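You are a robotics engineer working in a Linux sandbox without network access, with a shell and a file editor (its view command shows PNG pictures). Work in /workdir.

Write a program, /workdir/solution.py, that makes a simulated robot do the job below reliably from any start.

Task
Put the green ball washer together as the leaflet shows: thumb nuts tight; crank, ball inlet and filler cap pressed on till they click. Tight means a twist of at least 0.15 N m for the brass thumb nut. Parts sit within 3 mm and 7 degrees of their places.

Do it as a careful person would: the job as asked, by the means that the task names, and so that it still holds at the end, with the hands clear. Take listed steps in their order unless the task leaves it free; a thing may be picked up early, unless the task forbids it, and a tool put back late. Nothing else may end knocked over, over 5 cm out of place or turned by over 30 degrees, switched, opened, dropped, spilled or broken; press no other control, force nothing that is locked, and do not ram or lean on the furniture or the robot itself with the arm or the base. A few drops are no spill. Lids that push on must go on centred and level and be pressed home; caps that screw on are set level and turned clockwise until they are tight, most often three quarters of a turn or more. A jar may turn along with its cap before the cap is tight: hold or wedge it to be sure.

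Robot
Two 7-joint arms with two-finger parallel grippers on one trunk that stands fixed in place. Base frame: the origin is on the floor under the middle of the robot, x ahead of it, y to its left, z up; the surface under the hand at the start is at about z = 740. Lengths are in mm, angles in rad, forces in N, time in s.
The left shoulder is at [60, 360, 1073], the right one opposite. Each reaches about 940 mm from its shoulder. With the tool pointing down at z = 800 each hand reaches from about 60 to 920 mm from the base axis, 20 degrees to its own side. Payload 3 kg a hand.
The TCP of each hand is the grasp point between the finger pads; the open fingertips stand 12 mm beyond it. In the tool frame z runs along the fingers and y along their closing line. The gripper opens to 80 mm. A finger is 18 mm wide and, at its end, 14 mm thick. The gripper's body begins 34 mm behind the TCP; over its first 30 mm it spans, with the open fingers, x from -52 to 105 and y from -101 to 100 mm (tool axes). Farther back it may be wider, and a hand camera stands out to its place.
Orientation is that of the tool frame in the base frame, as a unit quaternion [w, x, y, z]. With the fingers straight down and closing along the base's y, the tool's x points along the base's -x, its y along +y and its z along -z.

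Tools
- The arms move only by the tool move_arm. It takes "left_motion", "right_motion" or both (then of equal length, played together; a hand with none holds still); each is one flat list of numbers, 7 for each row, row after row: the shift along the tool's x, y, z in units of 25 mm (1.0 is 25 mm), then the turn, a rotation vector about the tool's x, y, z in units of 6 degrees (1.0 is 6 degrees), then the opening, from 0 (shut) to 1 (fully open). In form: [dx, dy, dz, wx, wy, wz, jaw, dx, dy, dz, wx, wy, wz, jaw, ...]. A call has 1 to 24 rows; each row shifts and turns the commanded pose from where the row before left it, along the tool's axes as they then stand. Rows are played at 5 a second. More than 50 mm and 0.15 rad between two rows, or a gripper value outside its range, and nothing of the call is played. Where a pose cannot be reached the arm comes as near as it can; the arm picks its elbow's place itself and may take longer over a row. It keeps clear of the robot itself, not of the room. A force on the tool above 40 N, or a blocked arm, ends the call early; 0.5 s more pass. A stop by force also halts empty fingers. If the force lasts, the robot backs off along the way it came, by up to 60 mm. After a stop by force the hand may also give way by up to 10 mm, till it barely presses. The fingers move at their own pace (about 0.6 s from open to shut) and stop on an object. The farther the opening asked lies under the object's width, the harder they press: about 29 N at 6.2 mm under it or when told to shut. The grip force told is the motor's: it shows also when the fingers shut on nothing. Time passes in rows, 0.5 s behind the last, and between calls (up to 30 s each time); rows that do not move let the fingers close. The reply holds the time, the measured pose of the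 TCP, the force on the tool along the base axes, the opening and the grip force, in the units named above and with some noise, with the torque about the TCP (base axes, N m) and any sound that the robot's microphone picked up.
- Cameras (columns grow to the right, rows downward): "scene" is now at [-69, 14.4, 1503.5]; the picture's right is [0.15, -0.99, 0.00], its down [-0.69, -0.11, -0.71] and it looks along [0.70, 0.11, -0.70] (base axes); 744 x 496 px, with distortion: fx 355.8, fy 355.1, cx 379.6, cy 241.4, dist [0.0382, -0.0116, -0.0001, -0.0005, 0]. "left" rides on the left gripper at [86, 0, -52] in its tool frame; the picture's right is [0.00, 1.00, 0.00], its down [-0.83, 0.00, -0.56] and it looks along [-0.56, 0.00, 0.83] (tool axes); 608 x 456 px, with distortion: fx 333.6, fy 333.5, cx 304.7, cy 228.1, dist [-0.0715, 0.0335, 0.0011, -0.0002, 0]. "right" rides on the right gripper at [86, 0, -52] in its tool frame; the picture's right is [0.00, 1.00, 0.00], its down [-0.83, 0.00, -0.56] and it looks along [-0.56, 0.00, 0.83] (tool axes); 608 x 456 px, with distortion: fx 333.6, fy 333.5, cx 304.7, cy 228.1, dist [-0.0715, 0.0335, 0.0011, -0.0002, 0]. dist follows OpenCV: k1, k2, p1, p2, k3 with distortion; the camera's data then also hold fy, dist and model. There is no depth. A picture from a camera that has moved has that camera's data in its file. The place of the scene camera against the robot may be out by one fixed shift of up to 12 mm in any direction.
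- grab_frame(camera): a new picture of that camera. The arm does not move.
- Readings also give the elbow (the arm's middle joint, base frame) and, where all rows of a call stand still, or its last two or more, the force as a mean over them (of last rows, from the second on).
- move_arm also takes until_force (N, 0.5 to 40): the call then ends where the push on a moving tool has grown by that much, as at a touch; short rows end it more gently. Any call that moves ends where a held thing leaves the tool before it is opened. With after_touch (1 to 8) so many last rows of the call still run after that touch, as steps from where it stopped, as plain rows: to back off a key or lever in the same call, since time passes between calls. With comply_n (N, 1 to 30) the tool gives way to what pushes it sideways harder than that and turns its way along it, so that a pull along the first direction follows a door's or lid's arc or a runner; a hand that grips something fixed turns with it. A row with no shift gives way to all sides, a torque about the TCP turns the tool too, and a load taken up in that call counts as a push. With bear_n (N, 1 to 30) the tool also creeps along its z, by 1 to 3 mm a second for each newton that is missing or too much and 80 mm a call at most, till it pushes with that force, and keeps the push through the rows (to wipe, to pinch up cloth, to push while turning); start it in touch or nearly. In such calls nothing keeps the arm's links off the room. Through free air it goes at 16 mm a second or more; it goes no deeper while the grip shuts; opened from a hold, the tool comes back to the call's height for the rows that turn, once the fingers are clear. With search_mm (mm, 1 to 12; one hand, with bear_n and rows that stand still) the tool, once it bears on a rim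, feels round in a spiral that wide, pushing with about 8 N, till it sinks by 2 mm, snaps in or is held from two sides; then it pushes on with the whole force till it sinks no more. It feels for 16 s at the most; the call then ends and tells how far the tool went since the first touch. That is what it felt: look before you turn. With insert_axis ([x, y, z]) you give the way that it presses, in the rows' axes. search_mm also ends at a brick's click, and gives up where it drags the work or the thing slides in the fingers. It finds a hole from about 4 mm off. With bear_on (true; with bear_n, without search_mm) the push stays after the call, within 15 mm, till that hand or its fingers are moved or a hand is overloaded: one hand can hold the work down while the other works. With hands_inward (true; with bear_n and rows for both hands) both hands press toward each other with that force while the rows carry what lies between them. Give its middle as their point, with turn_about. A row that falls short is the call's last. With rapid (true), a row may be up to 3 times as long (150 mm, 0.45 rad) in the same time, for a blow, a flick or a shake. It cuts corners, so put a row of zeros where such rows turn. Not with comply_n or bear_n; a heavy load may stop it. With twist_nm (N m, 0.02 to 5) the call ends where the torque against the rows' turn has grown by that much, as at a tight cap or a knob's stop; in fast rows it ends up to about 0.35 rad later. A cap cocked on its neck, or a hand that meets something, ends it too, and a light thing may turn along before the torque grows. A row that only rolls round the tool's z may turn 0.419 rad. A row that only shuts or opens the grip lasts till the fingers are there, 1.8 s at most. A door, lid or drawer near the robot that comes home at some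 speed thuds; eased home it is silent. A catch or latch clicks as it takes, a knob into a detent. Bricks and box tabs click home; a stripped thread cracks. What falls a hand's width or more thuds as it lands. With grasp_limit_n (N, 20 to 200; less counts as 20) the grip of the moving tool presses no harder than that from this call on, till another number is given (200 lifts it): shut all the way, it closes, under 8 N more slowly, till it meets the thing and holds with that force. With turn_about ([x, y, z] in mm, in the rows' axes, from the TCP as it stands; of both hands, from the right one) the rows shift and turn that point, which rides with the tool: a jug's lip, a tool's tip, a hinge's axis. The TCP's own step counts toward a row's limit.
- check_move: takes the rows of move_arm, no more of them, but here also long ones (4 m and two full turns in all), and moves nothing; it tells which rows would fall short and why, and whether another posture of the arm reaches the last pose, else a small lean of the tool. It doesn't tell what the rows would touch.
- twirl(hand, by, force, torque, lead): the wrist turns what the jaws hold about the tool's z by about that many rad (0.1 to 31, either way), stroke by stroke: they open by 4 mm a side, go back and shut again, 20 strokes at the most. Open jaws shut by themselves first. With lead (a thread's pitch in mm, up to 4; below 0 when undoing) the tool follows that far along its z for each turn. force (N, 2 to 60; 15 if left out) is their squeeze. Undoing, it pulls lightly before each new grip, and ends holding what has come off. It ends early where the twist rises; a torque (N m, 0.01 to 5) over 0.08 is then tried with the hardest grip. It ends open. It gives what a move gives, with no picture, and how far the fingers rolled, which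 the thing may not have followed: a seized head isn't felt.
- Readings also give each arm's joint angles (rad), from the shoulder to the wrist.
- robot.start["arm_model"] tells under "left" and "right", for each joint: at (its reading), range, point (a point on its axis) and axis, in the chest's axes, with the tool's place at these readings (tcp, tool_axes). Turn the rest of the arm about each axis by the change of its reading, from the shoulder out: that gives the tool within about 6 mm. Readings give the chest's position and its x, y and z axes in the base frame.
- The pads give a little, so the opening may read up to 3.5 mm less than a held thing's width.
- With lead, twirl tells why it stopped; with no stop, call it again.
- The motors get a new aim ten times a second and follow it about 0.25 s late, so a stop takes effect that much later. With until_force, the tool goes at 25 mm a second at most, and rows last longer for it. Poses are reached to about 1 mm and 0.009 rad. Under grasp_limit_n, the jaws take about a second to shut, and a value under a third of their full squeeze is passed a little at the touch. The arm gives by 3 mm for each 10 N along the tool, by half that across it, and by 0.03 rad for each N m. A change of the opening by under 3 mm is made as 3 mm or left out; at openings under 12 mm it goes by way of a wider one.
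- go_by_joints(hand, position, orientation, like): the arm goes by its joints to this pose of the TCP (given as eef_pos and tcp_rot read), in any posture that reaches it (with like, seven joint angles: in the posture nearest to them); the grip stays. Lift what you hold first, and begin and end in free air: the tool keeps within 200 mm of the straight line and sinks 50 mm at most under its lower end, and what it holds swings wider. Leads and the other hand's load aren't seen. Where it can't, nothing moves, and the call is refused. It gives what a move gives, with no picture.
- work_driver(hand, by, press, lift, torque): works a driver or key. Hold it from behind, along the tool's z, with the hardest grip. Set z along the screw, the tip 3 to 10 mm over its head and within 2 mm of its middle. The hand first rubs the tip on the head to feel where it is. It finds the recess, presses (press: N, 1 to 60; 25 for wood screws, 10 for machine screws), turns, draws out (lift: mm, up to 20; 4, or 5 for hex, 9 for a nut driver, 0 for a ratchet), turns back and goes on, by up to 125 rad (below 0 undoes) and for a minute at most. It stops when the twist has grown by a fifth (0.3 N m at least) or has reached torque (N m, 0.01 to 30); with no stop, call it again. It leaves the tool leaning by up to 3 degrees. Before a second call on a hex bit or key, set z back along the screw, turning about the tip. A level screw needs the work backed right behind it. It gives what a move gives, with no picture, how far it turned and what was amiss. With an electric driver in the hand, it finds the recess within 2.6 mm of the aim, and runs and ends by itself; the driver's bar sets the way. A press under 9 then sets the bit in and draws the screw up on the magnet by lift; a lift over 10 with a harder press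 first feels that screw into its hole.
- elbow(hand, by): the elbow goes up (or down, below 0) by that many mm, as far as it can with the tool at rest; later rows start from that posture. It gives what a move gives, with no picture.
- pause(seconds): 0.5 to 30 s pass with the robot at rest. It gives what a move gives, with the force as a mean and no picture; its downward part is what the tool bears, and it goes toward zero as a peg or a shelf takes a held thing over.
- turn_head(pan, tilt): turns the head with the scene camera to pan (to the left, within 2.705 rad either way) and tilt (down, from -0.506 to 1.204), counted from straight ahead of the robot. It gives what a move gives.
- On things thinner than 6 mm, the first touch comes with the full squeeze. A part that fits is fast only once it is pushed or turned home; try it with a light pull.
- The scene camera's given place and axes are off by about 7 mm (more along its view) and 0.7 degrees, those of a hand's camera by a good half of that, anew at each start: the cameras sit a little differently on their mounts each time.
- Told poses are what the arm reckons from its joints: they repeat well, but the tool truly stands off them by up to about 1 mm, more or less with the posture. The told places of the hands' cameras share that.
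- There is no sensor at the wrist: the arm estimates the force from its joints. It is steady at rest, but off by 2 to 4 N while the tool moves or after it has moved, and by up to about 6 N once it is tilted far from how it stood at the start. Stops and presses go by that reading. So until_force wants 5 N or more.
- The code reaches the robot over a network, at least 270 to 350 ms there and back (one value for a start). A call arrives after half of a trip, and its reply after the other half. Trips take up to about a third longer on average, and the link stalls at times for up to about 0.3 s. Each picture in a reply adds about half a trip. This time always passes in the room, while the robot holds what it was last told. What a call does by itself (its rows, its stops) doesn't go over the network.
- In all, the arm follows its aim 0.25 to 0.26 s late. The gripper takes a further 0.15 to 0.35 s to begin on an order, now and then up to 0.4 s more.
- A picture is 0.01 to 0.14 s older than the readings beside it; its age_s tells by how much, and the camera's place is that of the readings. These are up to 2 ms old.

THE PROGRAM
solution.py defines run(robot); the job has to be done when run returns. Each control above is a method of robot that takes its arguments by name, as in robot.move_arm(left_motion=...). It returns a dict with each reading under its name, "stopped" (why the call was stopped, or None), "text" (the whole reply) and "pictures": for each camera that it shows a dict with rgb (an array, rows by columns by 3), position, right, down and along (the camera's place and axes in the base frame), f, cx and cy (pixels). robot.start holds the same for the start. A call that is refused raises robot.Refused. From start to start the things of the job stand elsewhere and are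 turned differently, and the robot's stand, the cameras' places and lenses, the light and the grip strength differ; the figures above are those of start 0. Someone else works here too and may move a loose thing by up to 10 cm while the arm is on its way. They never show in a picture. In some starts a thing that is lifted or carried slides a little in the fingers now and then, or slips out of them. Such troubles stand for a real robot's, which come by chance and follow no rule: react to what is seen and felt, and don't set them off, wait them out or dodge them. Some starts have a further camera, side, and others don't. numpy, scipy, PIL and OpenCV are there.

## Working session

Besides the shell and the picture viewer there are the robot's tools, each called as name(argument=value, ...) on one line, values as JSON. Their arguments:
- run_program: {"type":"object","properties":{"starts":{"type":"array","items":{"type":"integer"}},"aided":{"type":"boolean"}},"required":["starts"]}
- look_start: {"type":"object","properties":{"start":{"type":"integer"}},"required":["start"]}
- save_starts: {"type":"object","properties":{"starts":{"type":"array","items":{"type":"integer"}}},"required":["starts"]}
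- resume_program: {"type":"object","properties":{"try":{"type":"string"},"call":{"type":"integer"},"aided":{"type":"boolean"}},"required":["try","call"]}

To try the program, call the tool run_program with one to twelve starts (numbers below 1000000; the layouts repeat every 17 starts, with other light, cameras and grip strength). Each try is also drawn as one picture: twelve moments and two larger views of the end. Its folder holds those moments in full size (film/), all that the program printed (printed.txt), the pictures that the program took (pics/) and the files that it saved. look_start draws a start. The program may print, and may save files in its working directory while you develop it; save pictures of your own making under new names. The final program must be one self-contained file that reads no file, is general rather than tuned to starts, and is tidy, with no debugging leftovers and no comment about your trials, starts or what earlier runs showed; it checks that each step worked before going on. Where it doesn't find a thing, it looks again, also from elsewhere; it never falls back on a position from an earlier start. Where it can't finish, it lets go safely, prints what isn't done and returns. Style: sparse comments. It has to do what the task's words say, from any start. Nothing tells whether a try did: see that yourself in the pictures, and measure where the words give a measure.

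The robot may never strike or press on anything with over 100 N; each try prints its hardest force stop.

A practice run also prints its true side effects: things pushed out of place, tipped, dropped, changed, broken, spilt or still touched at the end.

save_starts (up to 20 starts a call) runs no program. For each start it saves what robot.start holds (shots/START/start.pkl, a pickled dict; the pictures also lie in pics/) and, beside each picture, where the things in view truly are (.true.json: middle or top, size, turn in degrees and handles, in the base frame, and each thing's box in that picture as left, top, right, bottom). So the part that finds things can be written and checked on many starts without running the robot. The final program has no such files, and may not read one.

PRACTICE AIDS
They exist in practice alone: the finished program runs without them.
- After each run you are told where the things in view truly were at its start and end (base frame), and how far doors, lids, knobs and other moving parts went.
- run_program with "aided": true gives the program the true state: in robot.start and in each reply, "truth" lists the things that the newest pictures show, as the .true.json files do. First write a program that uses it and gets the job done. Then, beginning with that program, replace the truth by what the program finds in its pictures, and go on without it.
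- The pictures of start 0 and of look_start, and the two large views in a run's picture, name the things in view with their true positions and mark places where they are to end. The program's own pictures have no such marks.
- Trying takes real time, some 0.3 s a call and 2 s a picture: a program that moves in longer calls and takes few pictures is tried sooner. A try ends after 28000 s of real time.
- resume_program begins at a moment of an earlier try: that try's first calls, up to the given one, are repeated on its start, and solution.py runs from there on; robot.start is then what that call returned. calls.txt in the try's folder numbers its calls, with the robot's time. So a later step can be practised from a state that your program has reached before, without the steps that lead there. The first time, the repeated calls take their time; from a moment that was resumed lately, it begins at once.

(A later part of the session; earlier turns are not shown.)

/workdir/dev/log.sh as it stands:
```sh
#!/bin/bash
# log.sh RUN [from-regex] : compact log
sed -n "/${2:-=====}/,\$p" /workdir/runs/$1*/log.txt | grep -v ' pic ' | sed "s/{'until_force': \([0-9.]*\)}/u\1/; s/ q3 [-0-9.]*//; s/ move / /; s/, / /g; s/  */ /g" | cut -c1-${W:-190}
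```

run_program(starts=[103,104,105,106,107,108,109,110,111,112])

```text
start 103: the program ran to its end; ended at 1409 s after 624 calls; force stops 1, the hardest at 40 N; side effects: none; picture: runs/027_start103/film.png
truly, at the start (base frame, mm): blue brush pad middle [877.0, 169.0, 770.0], turned -96.0 degrees; white lower bearing middle [659.0, -81.0, 748.0], turned -62.0 degrees; black upper bearing middle [660.0, -266.0, 756.0], turned -126.0 degrees; blue brush pad middle [878.0, 291.0, 770.0], turned -78.0 degrees; white lower bearing middle [686.0, -185.0, 748.0], turned -78.0 degrees; black upper bearing middle [764.0, -255.0, 756.0], turned -92.0 degrees; cream brush roller middle [841.0, -225.0, 772.0], turned 3.0 degrees; green washer lid middle [694.0, 253.0, 752.0], turned -92.0 degrees; white flag sign middle [825.0, 429.0, 780.0], turned -61.0 degrees; red-handled crank middle [566.0, -126.0, 750.0], turned -29.0 degrees; brass thumb nut middle [587.0, -208.0, 746.0], turned -86.0 degrees; brass thumb nut middle [554.0, -291.0, 746.0], turned -68.0 degrees; brass thumb nut middle [633.0, -200.0, 746.0], turned -102.0 degrees; brass thumb nut middle [766.0, -219.0, 746.0], turned -79.0 degrees; yellow ball inlet middle [620.0, 387.0, 755.0], turned -59.0 degrees; blue filler cap middle [734.0, 405.0, 750.0], turned -64.0 degrees
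truly, at the end (base frame, mm): blue brush pad middle [644.0, 50.0, 809.0], turned 90.0 degrees; white lower bearing middle [720.0, 102.0, 810.0], turned -90.0 degrees; black upper bearing middle [720.0, -3.0, 833.0], turned 90.0 degrees; blue brush pad middle [795.0, 50.0, 809.0], turned -89.0 degrees; white lower bearing middle [720.0, -3.0, 810.0], turned -90.0 degrees; black upper bearing middle [764.0, -255.0, 756.0], turned -92.0 degrees; cream brush roller middle [717.0, 38.0, 797.0], turned 0.0 degrees; green washer lid middle [694.0, 253.0, 752.0], turned -92.0 degrees; white flag sign middle [825.0, 429.0, 780.0], turned -61.0 degrees; red-handled crank middle [566.0, -126.0, 750.0], turned -29.0 degrees; brass thumb nut middle [587.0, -208.0, 746.0], turned -86.0 degrees; brass thumb nut middle [554.0, -291.0, 746.0], turned -68.0 degrees; brass thumb nut middle [633.0, -200.0, 746.0], turned -102.0 degrees; brass thumb nut middle [766.0, -219.0, 746.0], turned -79.0 degrees; yellow ball inlet middle [620.0, 387.0, 755.0], turned -59.0 degrees; blue filler cap middle [734.0, 405.0, 750.0], turned -64.0 degrees
Not fitted ['right upper bearing', 'left upper bearing', 'crank', 'lid', 'near right thumb nut', 'near left thumb nut', 'far left thumb nut', 'far right thumb nut', 'filler cap', 'ball inlet', 'sign'] unsure []
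TROUBLES ['the fingers missed the lower bearing', 'the right upper bearing does not go in', 'the right upper bearing does not go in', 'the right upper bearing does not go in', 'the right upper bearing does not go in', 'the right upper bearing does not go in', 'the right upper bearing does not go in', 'the right upper bearing does not go in', 'the right upper bearing does not go in', 'the right upper bearing does not sit right', 'the right upper bearing does not go in', 'the right upper bearing does not go in', 'the right upper bearing does not go in'] {'STOPOVER': 3, 'SEARCHED': 36, 'PUSHED': 2, 'SLID': 1, 'LOST': 1}
END calls 624 robot time 1409 real 1708 cpu 69

start 104: the program ran to its end; ended at 616 s after 260 calls; force stops 0; side effects: none; picture: runs/027_start104/film.png
truly, at the start (base frame, mm): blue brush pad middle [777.0, 226.0, 770.0], turned -106.0 degrees; white lower bearing middle [674.0, -106.0, 748.0], turned -86.0 degrees; black upper bearing middle [808.0, -116.0, 756.0], turned -107.0 degrees; blue brush pad middle [840.0, 238.0, 770.0], turned -106.0 degrees; white lower bearing middle [822.0, -74.0, 748.0], turned -56.0 degrees; black upper bearing middle [662.0, -205.0, 756.0], turned -94.0 degrees; cream brush roller middle [800.0, -221.0, 772.0], turned -11.0 degrees; green washer lid middle [647.0, 237.0, 752.0], turned -94.0 degrees; white flag sign middle [895.0, 401.0, 780.0], turned -121.0 degrees; red-handled crank middle [594.0, -93.0, 750.0], turned 26.0 degrees; brass thumb nut middle [586.0, -218.0, 746.0], turned -95.0 degrees; brass thumb nut middle [570.0, -275.0, 746.0], turned -108.0 degrees; brass thumb nut middle [557.0, -179.0, 746.0], turned -96.0 degrees; brass thumb nut middle [638.0, -266.0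, 746.0], turned -101.0 degrees; yellow ball inlet middle [560.0, 406.0, 755.0], turned -100.0 degrees; blue filler cap middle [719.0, 402.0, 750.0], turned -123.0 degrees
truly, at the end (base frame, mm): blue brush pad middle [796.0, 50.0, 809.0], turned -90.0 degrees; white lower bearing middle [720.0, -3.0, 800.0], turned -90.0 degrees; black upper bearing middle [720.0, 103.0, 824.0], turned -90.0 degrees; blue brush pad middle [644.0, 50.0, 809.0], turned 90.0 degrees; white lower bearing middle [720.0, 102.0, 800.0], turned -90.0 degrees; black upper bearing middle [720.0, -3.0, 824.0], turned -91.0 degrees; cream brush roller middle [720.0, 41.0, 807.0], turned -180.0 degrees; green washer lid middle [647.0, 237.0, 752.0], turned -94.0 degrees; white flag sign middle [895.0, 401.0, 780.0], turned -121.0 degrees; red-handled crank middle [712.0, -45.0, 777.0], turned 136.0 degrees; brass thumb nut middle [586.0, -218.0, 746.0], turned -95.0 degrees; brass thumb nut middle [570.0, -275.0, 746.0], turned -108.0 degrees; brass thumb nut middle [557.0, -179.0, 746.0], turned -96.0 degrees; brass thumb nut middle [638.0, -266.0, 746.0], turned -101.0 degrees; yellow ball inlet middle [560.0, 406.0, 755.0], turned -100.0 degrees; blue filler cap middle [719.0, 402.0, 750.0], turned -123.0 degrees
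Not fitted ['crank', 'lid', 'near right thumb nut', 'near left thumb nut', 'far left thumb nut', 'far right thumb nut', 'filler cap', 'ball inlet', 'sign'] unsure []
TROUBLES ['the crank is not in its seat', 'there is no way to bring the crank to its seat', 'there is no way to bring the crank to its seat', 'there is no way to bring the crank to its seat', 'there is no way to bring the crank to its seat', 'there is no way to bring the crank to its seat', 'there is no way to bring the crank to its seat', 'there is no way to bring the crank to its seat', 'there is no way to bring the crank to its seat', 'there is no way to bring the crank to its seat', 'there is no way to bring the crank to its seat', 'there is no way to bring the crank to its seat'] {'STOPOVER': 3, 'SEARCHED': 4}
END calls 260 robot time 615 real 586 cpu 52

start 105: the program ran to its end; ended at 569 s after 254 calls; force stops 0; side effects: none; picture: runs/027_start105/film.png
truly, at the start (base frame, mm): blue brush pad middle [775.0, 264.0, 770.0], turned -105.0 degrees; white lower bearing middle [781.0, -70.0, 748.0], turned -118.0 degrees; black upper bearing middle [639.0, -186.0, 756.0], turned -111.0 degrees; blue brush pad middle [820.0, 325.0, 770.0], turned -93.0 degrees; white lower bearing middle [694.0, -204.0, 748.0], turned -79.0 degrees; black upper bearing middle [717.0, -258.0, 756.0], turned -64.0 degrees; cream brush roller middle [792.0, -183.0, 772.0], turned 5.0 degrees; green washer lid middle [649.0, 236.0, 752.0], turned -87.0 degrees; white flag sign middle [883.0, 338.0, 780.0], turned -105.0 degrees; red-handled crank middle [584.0, -96.0, 750.0], turned 17.0 degrees; brass thumb nut middle [576.0, -217.0, 746.0], turned -118.0 degrees; brass thumb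 nut middle [618.0, -325.0, 746.0], turned -89.0 degrees; brass thumb nut middle [670.0, -124.0, 746.0], turned -110.0 degrees; brass thumb nut middle [640.0, -269.0, 746.0], turned -70.0 degrees; yellow ball inlet middle [612.0, 393.0, 755.0], turned -97.0 degrees; blue filler cap middle [775.0, 402.0, 750.0], turned -92.0 degrees
truly, at the end (base frame, mm): blue brush pad middle [643.0, 50.0, 809.0], turned 89.0 degrees; white lower bearing middle [720.0, 102.0, 800.0], turned 89.0 degrees; black upper bearing middle [720.0, 102.0, 824.0], turned -91.0 degrees; blue brush pad middle [794.0, 48.0, 809.0], turned -91.0 degrees; white lower bearing middle [719.0, -4.0, 800.0], turned -91.0 degrees; black upper bearing middle [719.0, -3.0, 824.0], turned -91.0 degrees; cream brush roller middle [720.0, 40.0, 807.0], turned 179.0 degrees; green washer lid middle [649.0, 236.0, 752.0], turned -87.0 degrees; white flag sign middle [883.0, 338.0, 780.0], turned -105.0 degrees; red-handled crank middle [702.0, -46.0, 756.0], turned -29.0 degrees; brass thumb nut middle [576.0, -217.0, 746.0], turned -118.0 degrees; brass thumb nut middle [618.0, -325.0, 746.0], turned -89.0 degrees; brass thumb nut middle [670.0, -124.0, 746.0], turned -110.0 degrees; brass thumb nut middle [640.0, -269.0, 746.0], turned -70.0 degrees; yellow ball inlet middle [612.0, 393.0, 755.0], turned -97.0 degrees; blue filler cap middle [775.0, 402.0, 750.0], turned -92.0 degrees
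Not fitted ['crank', 'lid', 'near right thumb nut', 'near left thumb nut', 'far left thumb nut', 'far right thumb nut', 'filler cap', 'ball inlet', 'sign'] unsure []
TROUBLES ['the crank is not in its seat', 'the crank is not in its seat', 'there is no way to bring the crank to its seat', 'there is no way to bring the crank to its seat', 'there is no way to bring the crank to its seat', 'there is no way to bring the crank to its seat', 'there is no way to bring the crank to its seat', 'there is no way to bring the crank to its seat', 'there is no way to bring the crank to its seat', 'there is no way to bring the crank to its seat', 'there is no way to bring the crank to its seat'] {'STOPOVER': 2, 'SEARCHED': 3}
END calls 254 robot time 569 real 535 cpu 43

start 106: the simulator could not run this start; take another

start 107: the program ran to its end; ended at 1311 s after 565 calls; force stops 0; side effects: none; picture: runs/027_start107/film.png
truly, at the start (base frame, mm): blue brush pad middle [804.0, 170.0, 770.0], turned -121.0 degrees; white lower bearing middle [726.0, -82.0, 748.0], turned -83.0 degrees; black upper bearing middle [785.0, -235.0, 756.0], turned -112.0 degrees; blue brush pad middle [790.0, 262.0, 770.0], turned -116.0 degrees; white lower bearing middle [701.0, -182.0, 748.0], turned -93.0 degrees; black upper bearing middle [747.0, -332.0, 756.0], turned -83.0 degrees; cream brush roller middle [845.0, -127.0, 772.0], turned -23.0 degrees; green washer lid middle [625.0, 217.0, 752.0], turned -87.0 degrees; white flag sign middle [916.0, 258.0, 780.0], turned -84.0 degrees; red-handled crank middle [622.0, -72.0, 750.0], turned -16.0 degrees; brass thumb nut middle [584.0, -215.0, 746.0], turned -101.0 degrees; brass thumb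 nut middle [647.0, -330.0, 746.0], turned -94.0 degrees; brass thumb nut middle [649.0, -170.0, 746.0], turned -53.0 degrees; brass thumb nut middle [540.0, -126.0, 746.0], turned -98.0 degrees; yellow ball inlet middle [630.0, 347.0, 755.0], turned -83.0 degrees; blue filler cap middle [778.0, 358.0, 750.0], turned -95.0 degrees
truly, at the end (base frame, mm): white lower bearing middle [720.0, 95.0, 800.0], turned -92.0 degrees; black upper bearing middle [720.0, 96.0, 824.0], turned 88.0 degrees; blue brush pad middle [793.0, 41.0, 809.0], turned -92.0 degrees; white lower bearing middle [716.0, -9.0, 800.0], turned -92.0 degrees; cream brush roller middle [718.0, 32.0, 807.0], turned -2.0 degrees; green washer lid middle [718.0, 44.0, 852.0], turned -92.0 degrees; white flag sign middle [916.0, 258.0, 780.0], turned -84.0 degrees; red-handled crank middle [715.0, -53.0, 786.0], turned 2.0 degrees; brass thumb nut middle [641.0, -17.0, 851.0], turned -102.0 degrees; brass thumb nut middle [791.0, -22.0, 851.0], turned -79.0 degrees; brass thumb nut middle [795.0, 104.0, 851.0], turned -58.0 degrees; brass thumb nut middle [645.0, 109.0, 851.0], turned -110.0 degrees; yellow ball inlet middle [630.0, 347.0, 755.0], turned -83.0 degrees; blue filler cap middle [778.0, 358.0, 750.0], turned -95.0 degrees; green washer tub middle [718.0, 44.0, 798.0], turned -92.0 degrees; wooden roller rest middle [851.0, -118.0, 745.0], turned -113.0 degrees
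Not fitted ['far right thumb nut', 'filler cap', 'ball inlet', 'sign'] unsure []
TROUBLES ['the upper bearing slipped out of the fingers', 'the upper bearing slipped out of the fingers', 'the crank is not in its seat', 'a move was refused: row 1 steps farther than a row can; nothing moved', 'a move was refused: row 1 steps farther than a row can; nothing moved', 'a move was refused: row 1 steps farther than a row can; nothing moved', 'a move was refused: row 1 steps farther than a row can; nothing moved', 'a move was refused: row 1 steps farther than a row can; nothing moved', 'a move was refused: row 1 steps farther than a row can; nothing moved', 'a move was refused: row 1 steps farther than a row can; nothing moved', 'a move was refused: row 1 steps farther than a row can; nothing moved', 'a move was refused: row 1 steps farther than a row can; nothing moved', 'a move was refused: row 1 steps farther than a row can; nothing moved', 'a move was refused: row 1 steps farther than a row can; nothing moved', 'a move was refused: row 1 steps farther than a row can; nothing moved'] {'STOPOVER': 3, 'SEARCHED': 5, 'SLID': 4, 'LOST': 1}
END calls 553 robot time 1311 real 1615 cpu 90

start 108: the simulator could not run this start; take another

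start 109: the program ran to its end; ended at 1245 s after 535 calls; force stops 2, the hardest at 40 N; side effects: none; picture: runs/027_start109/film.png
truly, at the start (base frame, mm): blue brush pad middle [846.0, 264.0, 770.0], turned -90.0 degrees; white lower bearing middle [741.0, 23.0, 748.0], turned -103.0 degrees; black upper bearing middle [722.0, -137.0, 756.0], turned -61.0 degrees; blue brush pad middle [849.0, 384.0, 770.0], turned -105.0 degrees; white lower bearing middle [781.0, -16.0, 748.0], turned -97.0 degrees; black upper bearing middle [660.0, -195.0, 756.0], turned -104.0 degrees; cream brush roller middle [796.0, -129.0, 772.0], turned 5.0 degrees; green washer lid middle [690.0, 331.0, 752.0], turned -92.0 degrees; white flag sign middle [848.0, 515.0, 780.0], turned -112.0 degrees; red-handled crank middle [607.0, 19.0, 750.0], turned 23.0 degrees; brass thumb nut middle [544.0, -106.0, 746.0], turned -64.0 degrees; brass thumb nut middle [585.0, -216.0, 746.0], turned -107.0 degrees; brass thumb nut middle [630.0, -126.0, 746.0], turned -92.0 degrees; brass thumb nut middle [655.0, -84.0, 746.0], turned -128.0 degrees; yellow ball inlet middle [613.0, 467.0, 755.0], turned -107.0 degrees; blue filler cap middle [776.0, 477.0, 750.0], turned -115.0 degrees
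truly, at the end (base frame, mm): cream brush roller middle [720.0, 140.0, 807.0], turned -180.0 degrees; green washer lid middle [719.0, 150.0, 852.0], turned -90.0 degrees; white flag sign middle [725.0, 150.0, 880.0], turned -90.0 degrees; red-handled crank middle [719.0, 55.0, 786.0], turned 178.0 degrees; brass thumb nut middle [645.0, 87.0, 851.0], turned -68.0 degrees; brass thumb nut middle [795.0, 88.0, 851.0], turned -97.0 degrees; brass thumb nut middle [644.0, 213.0, 851.0], turned -43.0 degrees; brass thumb nut middle [794.0, 214.0, 851.0], turned -126.0 degrees; yellow ball inlet middle [672.0, 150.0, 854.0], turned -137.0 degrees
Not fitted [] unsure []
TROUBLES ['a move was refused: row 2 steps farther than a row can; nothing moved'] {'STOPOVER': 2, 'SEARCHED': 8, 'SLID': 1}
END calls 534 robot time 1245 real 1767 cpu 62

start 110: the program ran to its end; ended at 333 s after 151 calls; force stops 0; side effects: none; picture: runs/027_start110/film.png
truly, at the start (base frame, mm): blue brush pad middle [823.0, 194.0, 770.0], turned -88.0 degrees; white lower bearing middle [656.0, -65.0, 748.0], turned -60.0 degrees; black upper bearing middle [659.0, -242.0, 756.0], turned -85.0 degrees; blue brush pad middle [862.0, 250.0, 770.0], turned -86.0 degrees; white lower bearing middle [715.0, -166.0, 748.0], turned -103.0 degrees; black upper bearing middle [819.0, -300.0, 756.0], turned -112.0 degrees; cream brush roller middle [804.0, -168.0, 772.0], turned 13.0 degrees; green washer lid middle [662.0, 224.0, 752.0], turned -81.0 degrees; white flag sign middle [806.0, 405.0, 780.0], turned -89.0 degrees; red-handled crank middle [624.0, -140.0, 750.0], turned -15.0 degrees; brass thumb nut middle [562.0, -202.0, 746.0], turned -80.0 degrees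; brass thumb nut middle [636.0, -308.0, 746.0], turned -112.0 degrees; brass thumb nut middle [549.0, -145.0, 746.0], turned -65.0 degrees; brass thumb nut middle [580.0, -281.0, 746.0], turned -119.0 degrees; yellow ball inlet middle [568.0, 401.0, 755.0], turned -112.0 degrees; blue filler cap middle [656.0, 367.0, 750.0], turned -83.0 degrees
truly, at the end (base frame, mm): blue brush pad middle [726.0, 52.0, 761.0], turned 10.0 degrees; white lower bearing middle [656.0, -65.0, 748.0], turned -60.0 degrees; black upper bearing middle [659.0, -242.0, 756.0], turned -85.0 degrees; blue brush pad middle [795.0, 52.0, 809.0], turned -90.0 degrees; white lower bearing middle [715.0, -166.0, 748.0], turned -103.0 degrees; black upper bearing middle [819.0, -300.0, 756.0], turned -112.0 degrees; cream brush roller middle [804.0, -168.0, 772.0], turned 13.0 degrees; green washer lid middle [662.0, 224.0, 752.0], turned -81.0 degrees; white flag sign middle [806.0, 405.0, 780.0], turned -89.0 degrees; red-handled crank middle [624.0, -140.0, 750.0], turned -15.0 degrees; brass thumb nut middle [562.0, -202.0, 746.0], turned -80.0 degrees; brass thumb nut middle [636.0, -308.0, 746.0], turned -112.0 degrees; brass thumb nut middle [549.0, -145.0, 746.0], turned -65.0 degrees; brass thumb nut middle [580.0, -281.0, 746.0], turned -119.0 degrees; yellow ball inlet middle [568.0, 401.0, 755.0], turned -112.0 degrees; blue filler cap middle [656.0, 367.0, 750.0], turned -83.0 degrees
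Not fitted ['near brush pad', 'right lower bearing', 'left lower bearing', 'roller', 'right upper bearing', 'left upper bearing', 'crank', 'lid', 'near right thumb nut', 'near left thumb nut', 'far left thumb nut', 'far right thumb nut', 'filler cap', 'ball inlet', 'sign'] unsure []
TROUBLES ['the brush pad slipped out of the fingers', 'no brush pad was found', 'no brush pad was found', 'no brush pad was found', 'no brush pad was found', 'no brush pad was found', 'no brush pad was found', 'no brush pad was found', 'no brush pad was found', 'no brush pad was found', 'no brush pad was found', 'no brush pad was found'] {'SEARCHED': 1}
END calls 151 robot time 333 real 274 cpu 25

start 111: the program ran to its end; ended at 299 s after 130 calls; force stops 0; side effects: none; picture: runs/027_start111/film.png
truly, at the start (base frame, mm): blue brush pad middle [775.0, 278.0, 770.0], turned -115.0 degrees; white lower bearing middle [757.0, 32.0, 748.0], turned -125.0 degrees; black upper bearing middle [726.0, -139.0, 756.0], turned -76.0 degrees; blue brush pad middle [806.0, 361.0, 770.0], turned -91.0 degrees; white lower bearing middle [743.0, -32.0, 748.0], turned -123.0 degrees; black upper bearing middle [592.0, -172.0, 756.0], turned -58.0 degrees; cream brush roller middle [859.0, -30.0, 772.0], turned -7.0 degrees; green washer lid middle [625.0, 342.0, 752.0], turned -94.0 degrees; white flag sign middle [827.0, 498.0, 780.0], turned -86.0 degrees; red-handled crank middle [622.0, 1.0, 750.0], turned -4.0 degrees; brass thumb nut middle [567.0, -88.0, 746.0], turned -91.0 degrees; brass thumb nut middle [632.0, -218.0, 746.0], turned -57.0 degrees; brass thumb nut middle [669.0, -89.0, 746.0], turned -88.0 degrees; brass thumb nut middle [592.0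, -126.0, 746.0], turned -87.0 degrees; yellow ball inlet middle [629.0, 489.0, 755.0], turned -100.0 degrees; blue filler cap middle [729.0, 455.0, 750.0], turned -82.0 degrees
truly, at the end (base frame, mm): blue brush pad middle [645.0, 150.0, 809.0], turned 90.0 degrees; white lower bearing middle [720.0, 202.0, 800.0], turned -90.0 degrees; black upper bearing middle [726.0, -139.0, 756.0], turned -76.0 degrees; blue brush pad middle [796.0, 150.0, 809.0], turned -90.0 degrees; white lower bearing middle [720.0, 97.0, 800.0], turned -90.0 degrees; black upper bearing middle [592.0, -172.0, 756.0], turned -58.0 degrees; cream brush roller middle [859.0, -30.0, 772.0], turned -7.0 degrees; green washer lid middle [625.0, 342.0, 752.0], turned -94.0 degrees; white flag sign middle [827.0, 498.0, 780.0], turned -86.0 degrees; red-handled crank middle [622.0, 1.0, 750.0], turned -4.0 degrees; brass thumb nut middle [567.0, -88.0, 746.0], turned -91.0 degrees; brass thumb nut middle [632.0, -218.0, 746.0], turned -57.0 degrees; brass thumb nut middle [669.0, -89.0, 746.0], turned -88.0 degrees; brass thumb nut middle [592.0, -126.0, 746.0], turned -87.0 degrees; yellow ball inlet middle [629.0, 489.0, 755.0], turned -100.0 degrees; blue filler cap middle [729.0, 455.0, 750.0], turned -82.0 degrees
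Not fitted ['roller', 'right upper bearing', 'left upper bearing', 'crank', 'lid', 'near right thumb nut', 'near left thumb nut', 'far left thumb nut', 'far right thumb nut', 'filler cap', 'ball inlet', 'sign'] unsure []
TROUBLES ['there is no way to bring the roller to its seat', 'there is no way to bring the roller to its seat', 'there is no way to bring the roller to its seat', 'there is no way to bring the roller to its seat', 'there is no way to bring the roller to its seat', 'there is no way to bring the roller to its seat', 'there is no way to bring the roller to its seat', 'there is no way to bring the roller to its seat', 'there is no way to bring the roller to its seat', 'there is no way to bring the roller to its seat', 'there is no way to bring the roller to its seat', 'there is no way to bring the roller to its seat'] {'STOPOVER': 1, 'SEARCHED': 1, 'LOST': 1}
END calls 130 robot time 299 real 277 cpu 33

start 112: the program ran to its end; ended at 429 s after 178 calls; force stops 0; side effects: none; picture: runs/027_start112/film.png
truly, at the start (base frame, mm): blue brush pad middle [869.0, 178.0, 770.0], turned -109.0 degrees; white lower bearing middle [713.0, -72.0, 748.0], turned -99.0 degrees; black upper bearing middle [717.0, -235.0, 756.0], turned -98.0 degrees; blue brush pad middle [797.0, 330.0, 770.0], turned -70.0 degrees; white lower bearing middle [722.0, -184.0, 748.0], turned -118.0 degrees; black upper bearing middle [805.0, -315.0, 756.0], turned -92.0 degrees; cream brush roller middle [823.0, -200.0, 772.0], turned -35.0 degrees; green washer lid middle [624.0, 246.0, 752.0], turned -89.0 degrees; white flag sign middle [801.0, 419.0, 780.0], turned -65.0 degrees; red-handled crank middle [635.0, -118.0, 750.0], turned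 -13.0 degrees; brass thumb nut middle [533.0, -165.0, 746.0], turned -80.0 degrees; brass thumb nut middle [601.0, -292.0, 746.0], turned -76.0 degrees; brass thumb nut middle [667.0, -224.0, 746.0], turned -68.0 degrees; brass thumb nut middle [581.0, -226.0, 746.0], turned -72.0 degrees; yellow ball inlet middle [629.0, 391.0, 755.0], turned -69.0 degrees; blue filler cap middle [711.0, 358.0, 750.0], turned -79.0 degrees
truly, at the end (base frame, mm): blue brush pad middle [644.0, 50.0, 809.0], turned 90.0 degrees; white lower bearing middle [720.0, 103.0, 800.0], turned -90.0 degrees; black upper bearing middle [721.0, -2.0, 824.0], turned -90.0 degrees; blue brush pad middle [796.0, 50.0, 809.0], turned -91.0 degrees; white lower bearing middle [720.0, -2.0, 800.0], turned -90.0 degrees; black upper bearing middle [734.0, -46.0, 747.0], turned 2.0 degrees; cream brush roller middle [721.0, 40.0, 807.0], turned -180.0 degrees; green washer lid middle [624.0, 246.0, 752.0], turned -89.0 degrees; white flag sign middle [801.0, 419.0, 780.0], turned -65.0 degrees; red-handled crank middle [635.0, -118.0, 750.0], turned -13.0 degrees; brass thumb nut middle [533.0, -165.0, 746.0], turned -80.0 degrees; brass thumb nut middle [601.0, -292.0, 746.0], turned -76.0 degrees; brass thumb nut middle [667.0, -224.0, 746.0], turned -68.0 degrees; brass thumb nut middle [581.0, -226.0, 746.0], turned -72.0 degrees; yellow ball inlet middle [629.0, 391.0, 755.0], turned -69.0 degrees; blue filler cap middle [711.0, 358.0, 750.0], turned -79.0 degrees
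Not fitted ['left upper bearing', 'crank', 'lid', 'near right thumb nut', 'near left thumb nut', 'far left thumb nut', 'far right thumb nut', 'filler cap', 'ball inlet', 'sign'] unsure []
TROUBLES ['the upper bearing slipped out of the fingers', 'there is no way to bring the upper bearing to its seat', 'there is no way to bring the upper bearing to its seat', 'there is no way to bring the upper bearing to its seat', 'there is no way to bring the upper bearing to its seat', 'there is no way to bring the upper bearing to its seat', 'there is no way to bring the upper bearing to its seat', 'there is no way to bring the upper bearing to its seat', 'there is no way to bring the upper bearing to its seat', 'there is no way to bring the upper bearing to its seat', 'there is no way to bring the upper bearing to its seat', 'there is no way to bring the upper bearing to its seat', 'there is no way to bring the upper bearing to its seat'] {'STOPOVER': 1, 'SEARCHED': 3}
END calls 178 robot time 429 real 398 cpu 41
```

```bash
cd /workdir; ls runs | tail -12; W=170 dev/log.sh 027_start103 '===== right lower' | head -150
```

```text
025_start0
026_start0
027_start103
027_start104
027_start105
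027_start106
027_start107
027_start108
027_start109
027_start110
027_start111
027_start112
===== right lower bearing
PLAN right lower bearing 1.5s cost 2.5 right w13.8 tool [686.3 -184.7 757.5 | 0.0 -0.0 11.6] -> [720.2 -1.8 809.3 | 0.0 -0.0 0.1]
 #76 186s l n24 [473.7 382.0 1001.7] F[1.5 0.7 -0.7] o56.1 g0.1 
 #77 188s l n6 [430.1 470.2 1021.5] F[-0.2 0.5 -2.9] o56.1 g0.1 
 #78 192s r n15 [686.1 -184.8 840.0] F[-1.2 0.3 0.8] o26.0 g0.1 
 spot thumb nut [ 632.7 -199.3 746.3] up [0 0 1] yaw -0 0.84+0.95 vis 1.00 range 149 
 spot upper bearing [ 660. -265.2 755.8] up [0 0 1] yaw 144 0.88+0.94 vis 1.00 range 160 
 spot lower bearing [ 686. -184.8 748.3] up [0 0 1] yaw 12 0.66+0.95 vis 1.00 range 166 
 spot lower bearing [658.4 -81.2 748.3] up [0 0 1] yaw 28 0.56+0.81 vis 1.00 range 195 next [0 0 1] 0.49+0.40
 observe 1.8s nut0.7 bear0.4 +thumb nut +upper bearing +lower bearing +lower bearing 
 #80 196s r n1 [686.4 -184.8 840.3] F[-1.7 1.0 0.4] o26.0 g0.1 
 #81 200s r n17 [686.0 -184.6 757.1] F[0.4 1.5 0.5] o26.0 g0.1 u10 
 #82 202s r n1 [686.0 -185.0 757.2] F[0.5 1.5 0.6] o13.4 g35.6 
 fit lower bearing [-0.8 -0.1 0.0 | 0.0 0.1 0.0] share 0.75 like 0.99
 #84 205s r n12 [685.8 -184.7 866.3] F[-0.2 0.8 -1.8] o13.4 g35.0 
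 fit lower bearing [0.6 -0.0 0.0 | -0.0 0.1 -0.0] share 0.80 like 0.99
 #86 209s r n12 [720.0 -1.8 885.7] F[-0.7 0.9 -0.8] o13.4 g35.2 
 #87 211s r n4 [719.9 -1.7 866.4] F[0.8 1.9 2.8] o13.4 g34.8 u12.0 
 fit lower bearing [-0.2 0.0 -0.0 | 0.0 0.2 -0.0] share 0.91 like 0.99
 washer [-0.62 -0.32 -0.03] [0.58]
 #89 213s r n2 [719.5 -2.1 860.2] F[0.1 1.5 -0.5] o13.4 g35.5 
 #90 214s r n3 [720.0 -2.0 860.2] F[0.2 0.1 0.6] o13.4 g34.8 
 #91 218s r n11 [719.8 -1.7 809.4] F[-4.4 1.7 3.0] o13.4 g35.3 u8 
 rise 0.0 left 0.2
 #92 219s r n1 [719.8 -1.8 809.4] F[-0.2 1.3 1.4] o19.6 g0.1 
 #93 222s r n10 [719.6 -2.2 882.2] F[-0.1 1.9 -2.6] o19.6 g0.0 
 washer [-0.02 -0.06 0.01] [0.65]
 seated 1.82 [-0.1 0.3 0.2 | -0.0 0.1 0.1] False
===== left lower bearing
PLAN left lower bearing 8.4s cost 21.9 right w33.6 STOPOVER tool [658.4 -81.2 755.3 | 0.0 -0.0 117.8] -> [701.4 -122.5 755.3 | 0.0 -0.0 45.0]
 #95 236s r n19 [658.5 -81.5 885.3] F[1.9 1.7 -1.3] o45.5 g0.0 
 #96 239s r n9 [658.5 -81.2 840.9] F[0.2 1.8 0.7] o45.5 g0.0 u12.0 
 spot crank [ 566.2 -125.2 750.4] up [1 0 0] yaw -30 0.85+0.88 vis 1.00 range 195 
 observe 0.5s bear0.6 +crank 
 #98 241s r n1 [659.4 -81.2 840.9] F[-0.1 1.3 1.1] o45.5 g0.1 
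 #99 245s r n18 [659.6 -81.3 754.3] F[0.6 1.5 1.5] o45.5 g0.0 u10 
 #100 247s r n1 [659.4 -81.2 754.5] F[0.5 1.4 1.4] o0.0 g23.7 
 #101 249s r n1 [659.5 -81.2 754.5] F[0.6 1.5 1.3] o45.3 g0.0 
 #102 252s r n11 [658.4 -81.2 840.2] F[0.1 0.0 -1.8] o45.3 g0.0 
Trouble: the fingers missed the lower bearing.
PLAN left lower bearing 8.1s cost 22.7 right w33.6 STOPOVER tool [659.0 -80.9 756.8 | 10.3 -6.2 117.5] -> [701.4 -122.5 756.8 | 3.9 -9.5 44.9]
 #103 262s r n4 [658.6 -81.0 840.4] F[-0.5 -1.0 -0.9] o45.3 g0.0 
 spot lower bearing [ 634.6 -165.6 748.3] up [0 0 1] yaw 31 0.89+0.93 vis 0.70 range 146 
 observe 0.6s cran0.2 +lower bearing LOST lower bearing [659.02 -80.93 748.32]
PLAN left lower bearing 6.2s cost 22.1 left w33.6 STOPOVER tool [634.6 -165.6 756.8 | -5.2 -9.1 -59.1] -> [701.4 -122.5 756.8 | -3.9 -9.5 -44.9]
 #105 275s r n23 [430.0 -469.8 1020.7] F[1.0 2.3 -0.3] o45.3 g0.1 
 #106 281s l n23 [633.4 -165.6 854.4] F[-0.7 0.9 -1.0] o46.2 g0.0 
 #107 283s l n3 [634.4 -165.3 841.2] F[-0.3 1.0 1.0] o46.2 g0.1 u12.0 
 spot thumb nut [ 586.4 -207.1 746.3] up [0 0 1] yaw -0 0.81+0.92 vis 1.00 range 188 
 observe 0.3s nut1.2 nut0.0 roll3.3 nut0.0 bear0.0 bear1.6 +thumb nut 
 #109 285s l n1 [632.2 -164.8 841.1] F[0.0 0.3 1.0] o46.2 g0.0 
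 #110 290s l n17 [632.7 -164.9 756.0] F[-0.9 1.5 -1.0] o46.2 g0.2 u10 
 #111 292s l n1 [632.7 -164.8 756.1] F[-0.8 1.5 -0.8] o33.4 g35.0 
 #112 295s l n12 [633.0 -165.1 865.7] F[0.6 0.7 -0.8] o33.4 g34.8 
 #113 297s l n5 [701.1 -122.2 851.8] F[-0.6 0.6 -2.2] o33.4 g34.9 
 observe 0.1s nut0.9 nut0.0 bear0.0 nut0.8 
 #115 302s l n19 [701.3 -123.5 759.4] F[0.2 0.5 -0.4] o33.4 g34.8 u10 
 #116 304s l n4 [701.5 -123.3 756.1] F[0.0 0.8 0.7] o33.4 g35.1 u6 
 #117 305s l n1 [701.6 -123.5 755.1] F[0.2 0.6 -1.6] o45.5 g0.0 
 #118 308s l n11 [701.3 -123.4 840.2] F[-0.9 0.0 -2.0] o45.5 g0.0 
PLAN left lower bearing 1.2s cost 5.6 right w13.8 tool [701.4 -122.5 758.8 | 3.9 -9.5 44.9] -> [719.4 102.8 810.8 | 0.0 -10.0 0.1]
 #119 315s l n24 [475.0 370.2 991.8] F[2.0 -0.1 -2.8] o45.5 g0.1 
 #120 317s l n5 [429.3 469.8 1019.5] F[-1.6 0.6 -2.2] o45.5 g0.0 
 #121 321s r n16 [700.0 -121.5 841.0] F[0.9 -3.1 0.9] o26.4 g0.1 
 spot lower bearing [ 701.8 -124.6 748.3] up [0 0 1] yaw 45 0.63+0.91 vis 1.00 range 157 
 observe 0.3s nut0.6 +lower bearing 
 #123 323s r n1 [701.6 -124.8 841.0] F[0.4 -0.1 0.6] o26.4 g0.1 
 #124 327s r n17 [702.3 -123.8 758.3] F[-1.0 -1.5 -0.3] o26.4 g0.1 u10 
 #125 329s r n1 [702.3 -123.9 758.4] F[-0.9 -1.5 -0.2] o13.4 g35.2 
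 fit lower bearing [-0.6 -0.1 -0.0 | 0.0 0.0 0.0] share 0.72 like 0.99
 #127 333s r n12 [702.5 -124.2 865.9] F[-1.0 -0.4 -2.9] o13.4 g35.0 
 fit lower bearing [0.7 0.0 0.0 | 0.0 0.0 0.0] share 0.80 like 0.91
 #129 337s r n13 [720.6 103.2 884.6] F[-0.3 -0.3 -0.9] o13.4 g34.5 
 #130 339s r n4 [720.5 103.5 867.2] F[0.9 0.5 0.7] o13.4 g35.4 u12.0 
 fit lower bearing [-0.1 -0.0 -0.0 | -0.1 0.4 0.0] share 0.89 like 0.99
 washer [ 0.23 -0.34 -0.09] [0.62]
 #132 341s r n2 [721.1 103.2 860.7] F[-0.5 -0.4 1.0] o13.4 g35.1 
 #133 342s r n3 [720.2 103.0 861.0] F[0.1 0.7 -0.9] o13.4 g35.2 
 #134 344s r n3 [720.4 102.8 860.6] F[1.0 -0.4 -2.0] o13.4 g34.9 
 #135 346s r n10 [720.4 102.6 813.9] F[0.1 1.2 2.0] o13.4 g34.9 u8 
 rise 4.0 left 3.5
 #136 348s r n1 [720.4 102.6 814.0] F[0.3 1.2 2.1] o19.6 g0.0 
 #137 351s r n10 [720.0 102.6 883.0] F[0.4 1.4 -2.5] o19.6 g0.0 
 washer [-0.22 0.23 0.1 ] [0.7]
 seated 1.75 [-0.1 -0.1 -0.1 | 0.2 -0.0 -0.2] False
===== roller
PLAN roller 0.1s cost 2.5 right w44 tool [833.4 -212.8 790.7 | 0.2 -10.0 2.2] -> [719.5 50.2 826.2 | 0.0 -0.0 0.1]
 #139 355s r n13 [832.6 -212.8 884.6] F[0.9 2.7 -0.5] o55.4 g0.1 
 #140 358s r n9 [832.9 -212.5 840.9] F[-0.5 1.3 1.2] o55.4 g0.0 u12.0 
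 spot roller [ 840.4 -224.2 772.3] up [0 0 1] yaw 3 0.69+0.74 vis 1.00 range 144 next [0 0 1] 0.35+0.32
 observe 1.3s +roller 
 #142 361s r n1 [836.5 -214.1 840.9] F[-1.4 3.0 -0.6] o55.4 g0.1 
 #143 364s r n11 [836.5 -213.6 791.4] F[0.3 0.1 2.1] o55.4 g0.1 u10 
 #144 366s r n1 [836.4 -213.9 791.2] F[0.7 1.0 2.8] o43.8 g34.9 
 fit roller [-0.1 0.2 0.0 | 0.1 0.0 0.0] share 0.49 like 0.91
 #146 369s r n10 [836.7 -214.1 866.8] F[0.4 1.3 -2.4] o44.0 g35.3 
 fit roller [0.0 0.4 -0.0 | 0.4 -0.0 0.3] share 0.55 like 0.84
 #148 374s r n17 [719.3 49.8 929.6] F[-0.9 -0.2 -0.8] o44.0 g35.0 
 #149 378s r n12 [719.7 49.8 874.2] F[0.6 0.0 -0.2] o44.0 g35.1 u12.0 
 fit roller [-0.1 0.1 -0.0 | 0.2 -0.1 0.2] share 0.64 like 0.78
 washer [ 0.33 -0.56 0.08] [0.7]
 #151 380s r n2 [720.1 48.9 867.2] F[0.9 -0.2 2.0] o44.0 g35.3 
 #152 381s r n3 [720.1 48.9 867.7] F[1.9 0.7 -1.7] o44.0 g35.2 
 #153 383s r n3 [720.1 49.8 867.8] F[-0.1 0.7 -1.6] o44.0 g35.3 
 #154 384s r n3 [720.0 49.2 868.0] F[0.1 0.9 -1.7] o44.0 g34.5 
 #155 387s r n9 [719.5 48.8 831.9] F[-0.8 1.0 1.6] o44.0 g35.2 u8 stopped in row 9 (right hand): TOUCH
 rise 0.0 left 5.1
 #156 394s r n3 [719.4 49.9 815.5] F[-0.2 1.2 -0.7] o43.8 g35.2 {'bear_n': 8 'search_mm': 3 'insert_axis': [0.000298314331954106 0.009954734914137297 0.999950405900887]} 
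 #157 395s r n1 [719.5 50.1 815.8] F[-0.1 1.7 -1.0] o43.8 g35.0 u8 
 SEARCHED [ -0.57 0.84 -11.01]
 #158 396s r n1 [719.5 50.3 814.7] F[0.0 1.1 -0.2] o49.9 g0.1 stopped in row 1 (right hand): the force on the tool passed its limit at 40 N (the readings are from after t
 #159 399s r n10 [719.3 50.4 888.7] F[1.0 0.9 -2.2] o49.9 g0.0 
 washer [-0.15 0.54 -0.05] [0.69]
 seated 0.81 [0.3 -0.5 -1.1 | 0.1 -0.0 0.2] False
 #161 401s r n4 [695.1 39.2 913.4] F[1.9 1.6 -1.5] o49.9 g0.2 
 washer [-0.07 -0.04 -0.08] [0.84]
 seated 0.95 [-0.1 0.4 -0.2 | 0.1 -0.0 0.1] False
 #163 405s r n10 [707.7 17.8 913.6] F[-0.3 2.5 -1.1] o49.9 g0.0 
 washer [-0.09 0.49 -0.04] [0.71]
 seated 1.15 [0.0 0.2 -0.7 | -0.8 0.0 -0.2] False
===== right upper bearing
PLAN right upper bearing 0.4s cost 1.8 right w13.8 tool [660.0 -265.2 767.3 | -0.0 -0.0 -36.2] -> [719.6 -1.8 835.3 | 0.0 -0.0 0.0]
 #165 410s r n15 [659.6 -265.3 841.4] F[-0.9 2.7 1.2] o26.0 g0.0 
 spot thumb nut [ 553.8 -290.5 746.3] up [0 0 1] yaw -0 0.87+0.88 vis 1.00 range 170 
 observe 0.2s nut0.0 bear0.1 nut0.2 bear0.2 +thumb nut 
 #167 412s r n1 [659.9 -265.2 841.6] F[-0.9 2.7 1.1] o26.0 g0.0 
 #168 416s r n15 [659.8 -265.3 768.6] F[1.5 0.8 1.6] o26.0 g0.0 u10 
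 #169 417s r n1 [659.5 -265.5 768.0] F[1.3 0.6 1.8] o13.6 g35.3 
 fit upper bearing [-0.4 -0.1 -0.0 | 0.1 0.1 -0.0] share 0.87 like 0.98
 #171 421s r n11 [659.9 -265.3 866.5] F[1.6 0.0 -2.7] o13.6 g35.0 
 fit upper bearing [0.1 -0.0 -0.0 | 0.1 0.1 0.0] share 0.87 like 0.99
 #173 425s r n14 [719.6 -1.3 884.5] F[-1.2 -0.6 0.4] o13.6 g35.3 
 #174 426s r n2 [719.5 -1.7 878.6] F[-0.9 1.2 3.0] o13.6 g34.9 u12.0 
 fit upper bearing [-0.1 0.0 0.0 | -0.0 -0.0 -0.0] share 0.86 like 0.97
 washer [ 0. -0.21 0.14] [0.56]
 #176 428s r n2 [719.5 -2.7 871.5] F[0.6 2.4 0.7] o13.6 g34.6 
 #177 430s r n3 [720.0 -2.9 870.8] F[-0.1 0.0 0.5] o13.6 g34.3 
 #178 432s r n7 [720.0 -2.4 845.6] F[1.8 3.6 2.6] o13.6 g35.1 u8 stopped in row 7 (right hand): TOUCH
 rise 0.0 left 9.6
 #179 437s r n3 [719.1 -2.6 845.7] F[0.1 0.2 0.8] o13.6 g35.2 {'bear_n': 8 'search_mm': 3 'insert_axis': [0.0008068700720785881 0.0019879167931186443 0.9999976985711073]}
 #180 439s r n2 [719.4 -2.6 845.6] F[1.1 -0.5 0.4] o13.6 g35.1 u8 stopped in row 2 (right hand): TOUCH
 SEARCHED [-0.55 -0.6 9.59]
 #181 441s r n7 [719.0 -3.0 877.3] F[0.4 0.3 -2.8] o13.6 g35.0 
 fit upper bearing [-0.1 0.0 0.0 | -0.0 -0.0 0.0] share 0.83 like 0.97
 washer [ 0.03 -0.06 0.04] [0.52]
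 #183 443s r n2 [720.1 -4.0 870.9] F[1.0 1.3 0.4] o13.6 g34.7 
 #184 444s r n3 [720.3 -4.0 870.8] F[-0.3 2.4 1.0] o13.6 g34.8 
 #185 446s r n3 [719.3 -3.3 870.5] F[2.2 2.9 -0.2] o13.6 g34.6 
 #186 447s r n3 [720.5 -3.2 871.4] F[1.2 1.0 0.2] o13.6 g34.4 
 #187 449s r n7 [719.9 -2.6 864.5] F[0.1 3.0 -0.6] o13.6 g35.1 u8 stopped in row 3 (right hand): TOUCH
```

```bash
cd /workdir; export OMP_NUM_THREADS=1 OPENBLAS_NUM_THREADS=1; grep -n '^ *15[4-9]\b' runs/027_start103/calls.txt | cut -c1-250; python3 dev/show.py 027_start103 150 160n 162n 164n; grep -E '#156|#158' runs/027_start103/log.txt; cat runs/027_start106/printed.txt runs/027_start108/printed.txt 2>/dev/null | head; ls runs/027_start106
```

```text
154:154 384.0 s move_arm
155:155 387.0 s move_arm
156:156 393.6 s move_arm
157:157 394.6 s move_arm
158:158 396.1 s move_arm
159:159 399.0 s move_arm
  #156 394s move r n3 [719.4, 49.9, 815.5] F[-0.2, 1.2, -0.7]  o43.8 g35.2 q3 0.3 {'bear_n': 8, 'search_mm': 3, 'insert_axis': [0.000298314331954106, 0.009954734914137297, 0.999950405900887]} the right tool went since the first touch: [-0.6, 1.0, -15.8] stopped in row 3 (right hand): it sank and bears again, or is held from two sides; the commanded pose is now the measured one
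  #158 396s move r n1 [719.5, 50.3, 814.7] F[0.0, 1.1, -0.2]  o49.9 g0.1 q3 0.3  stopped in row 1 (right hand): the force on the tool passed its limit at 40 N (the readings are from after the stop); the commanded pose is now the measured one
log.txt
pics
printed.txt
solution.py
```

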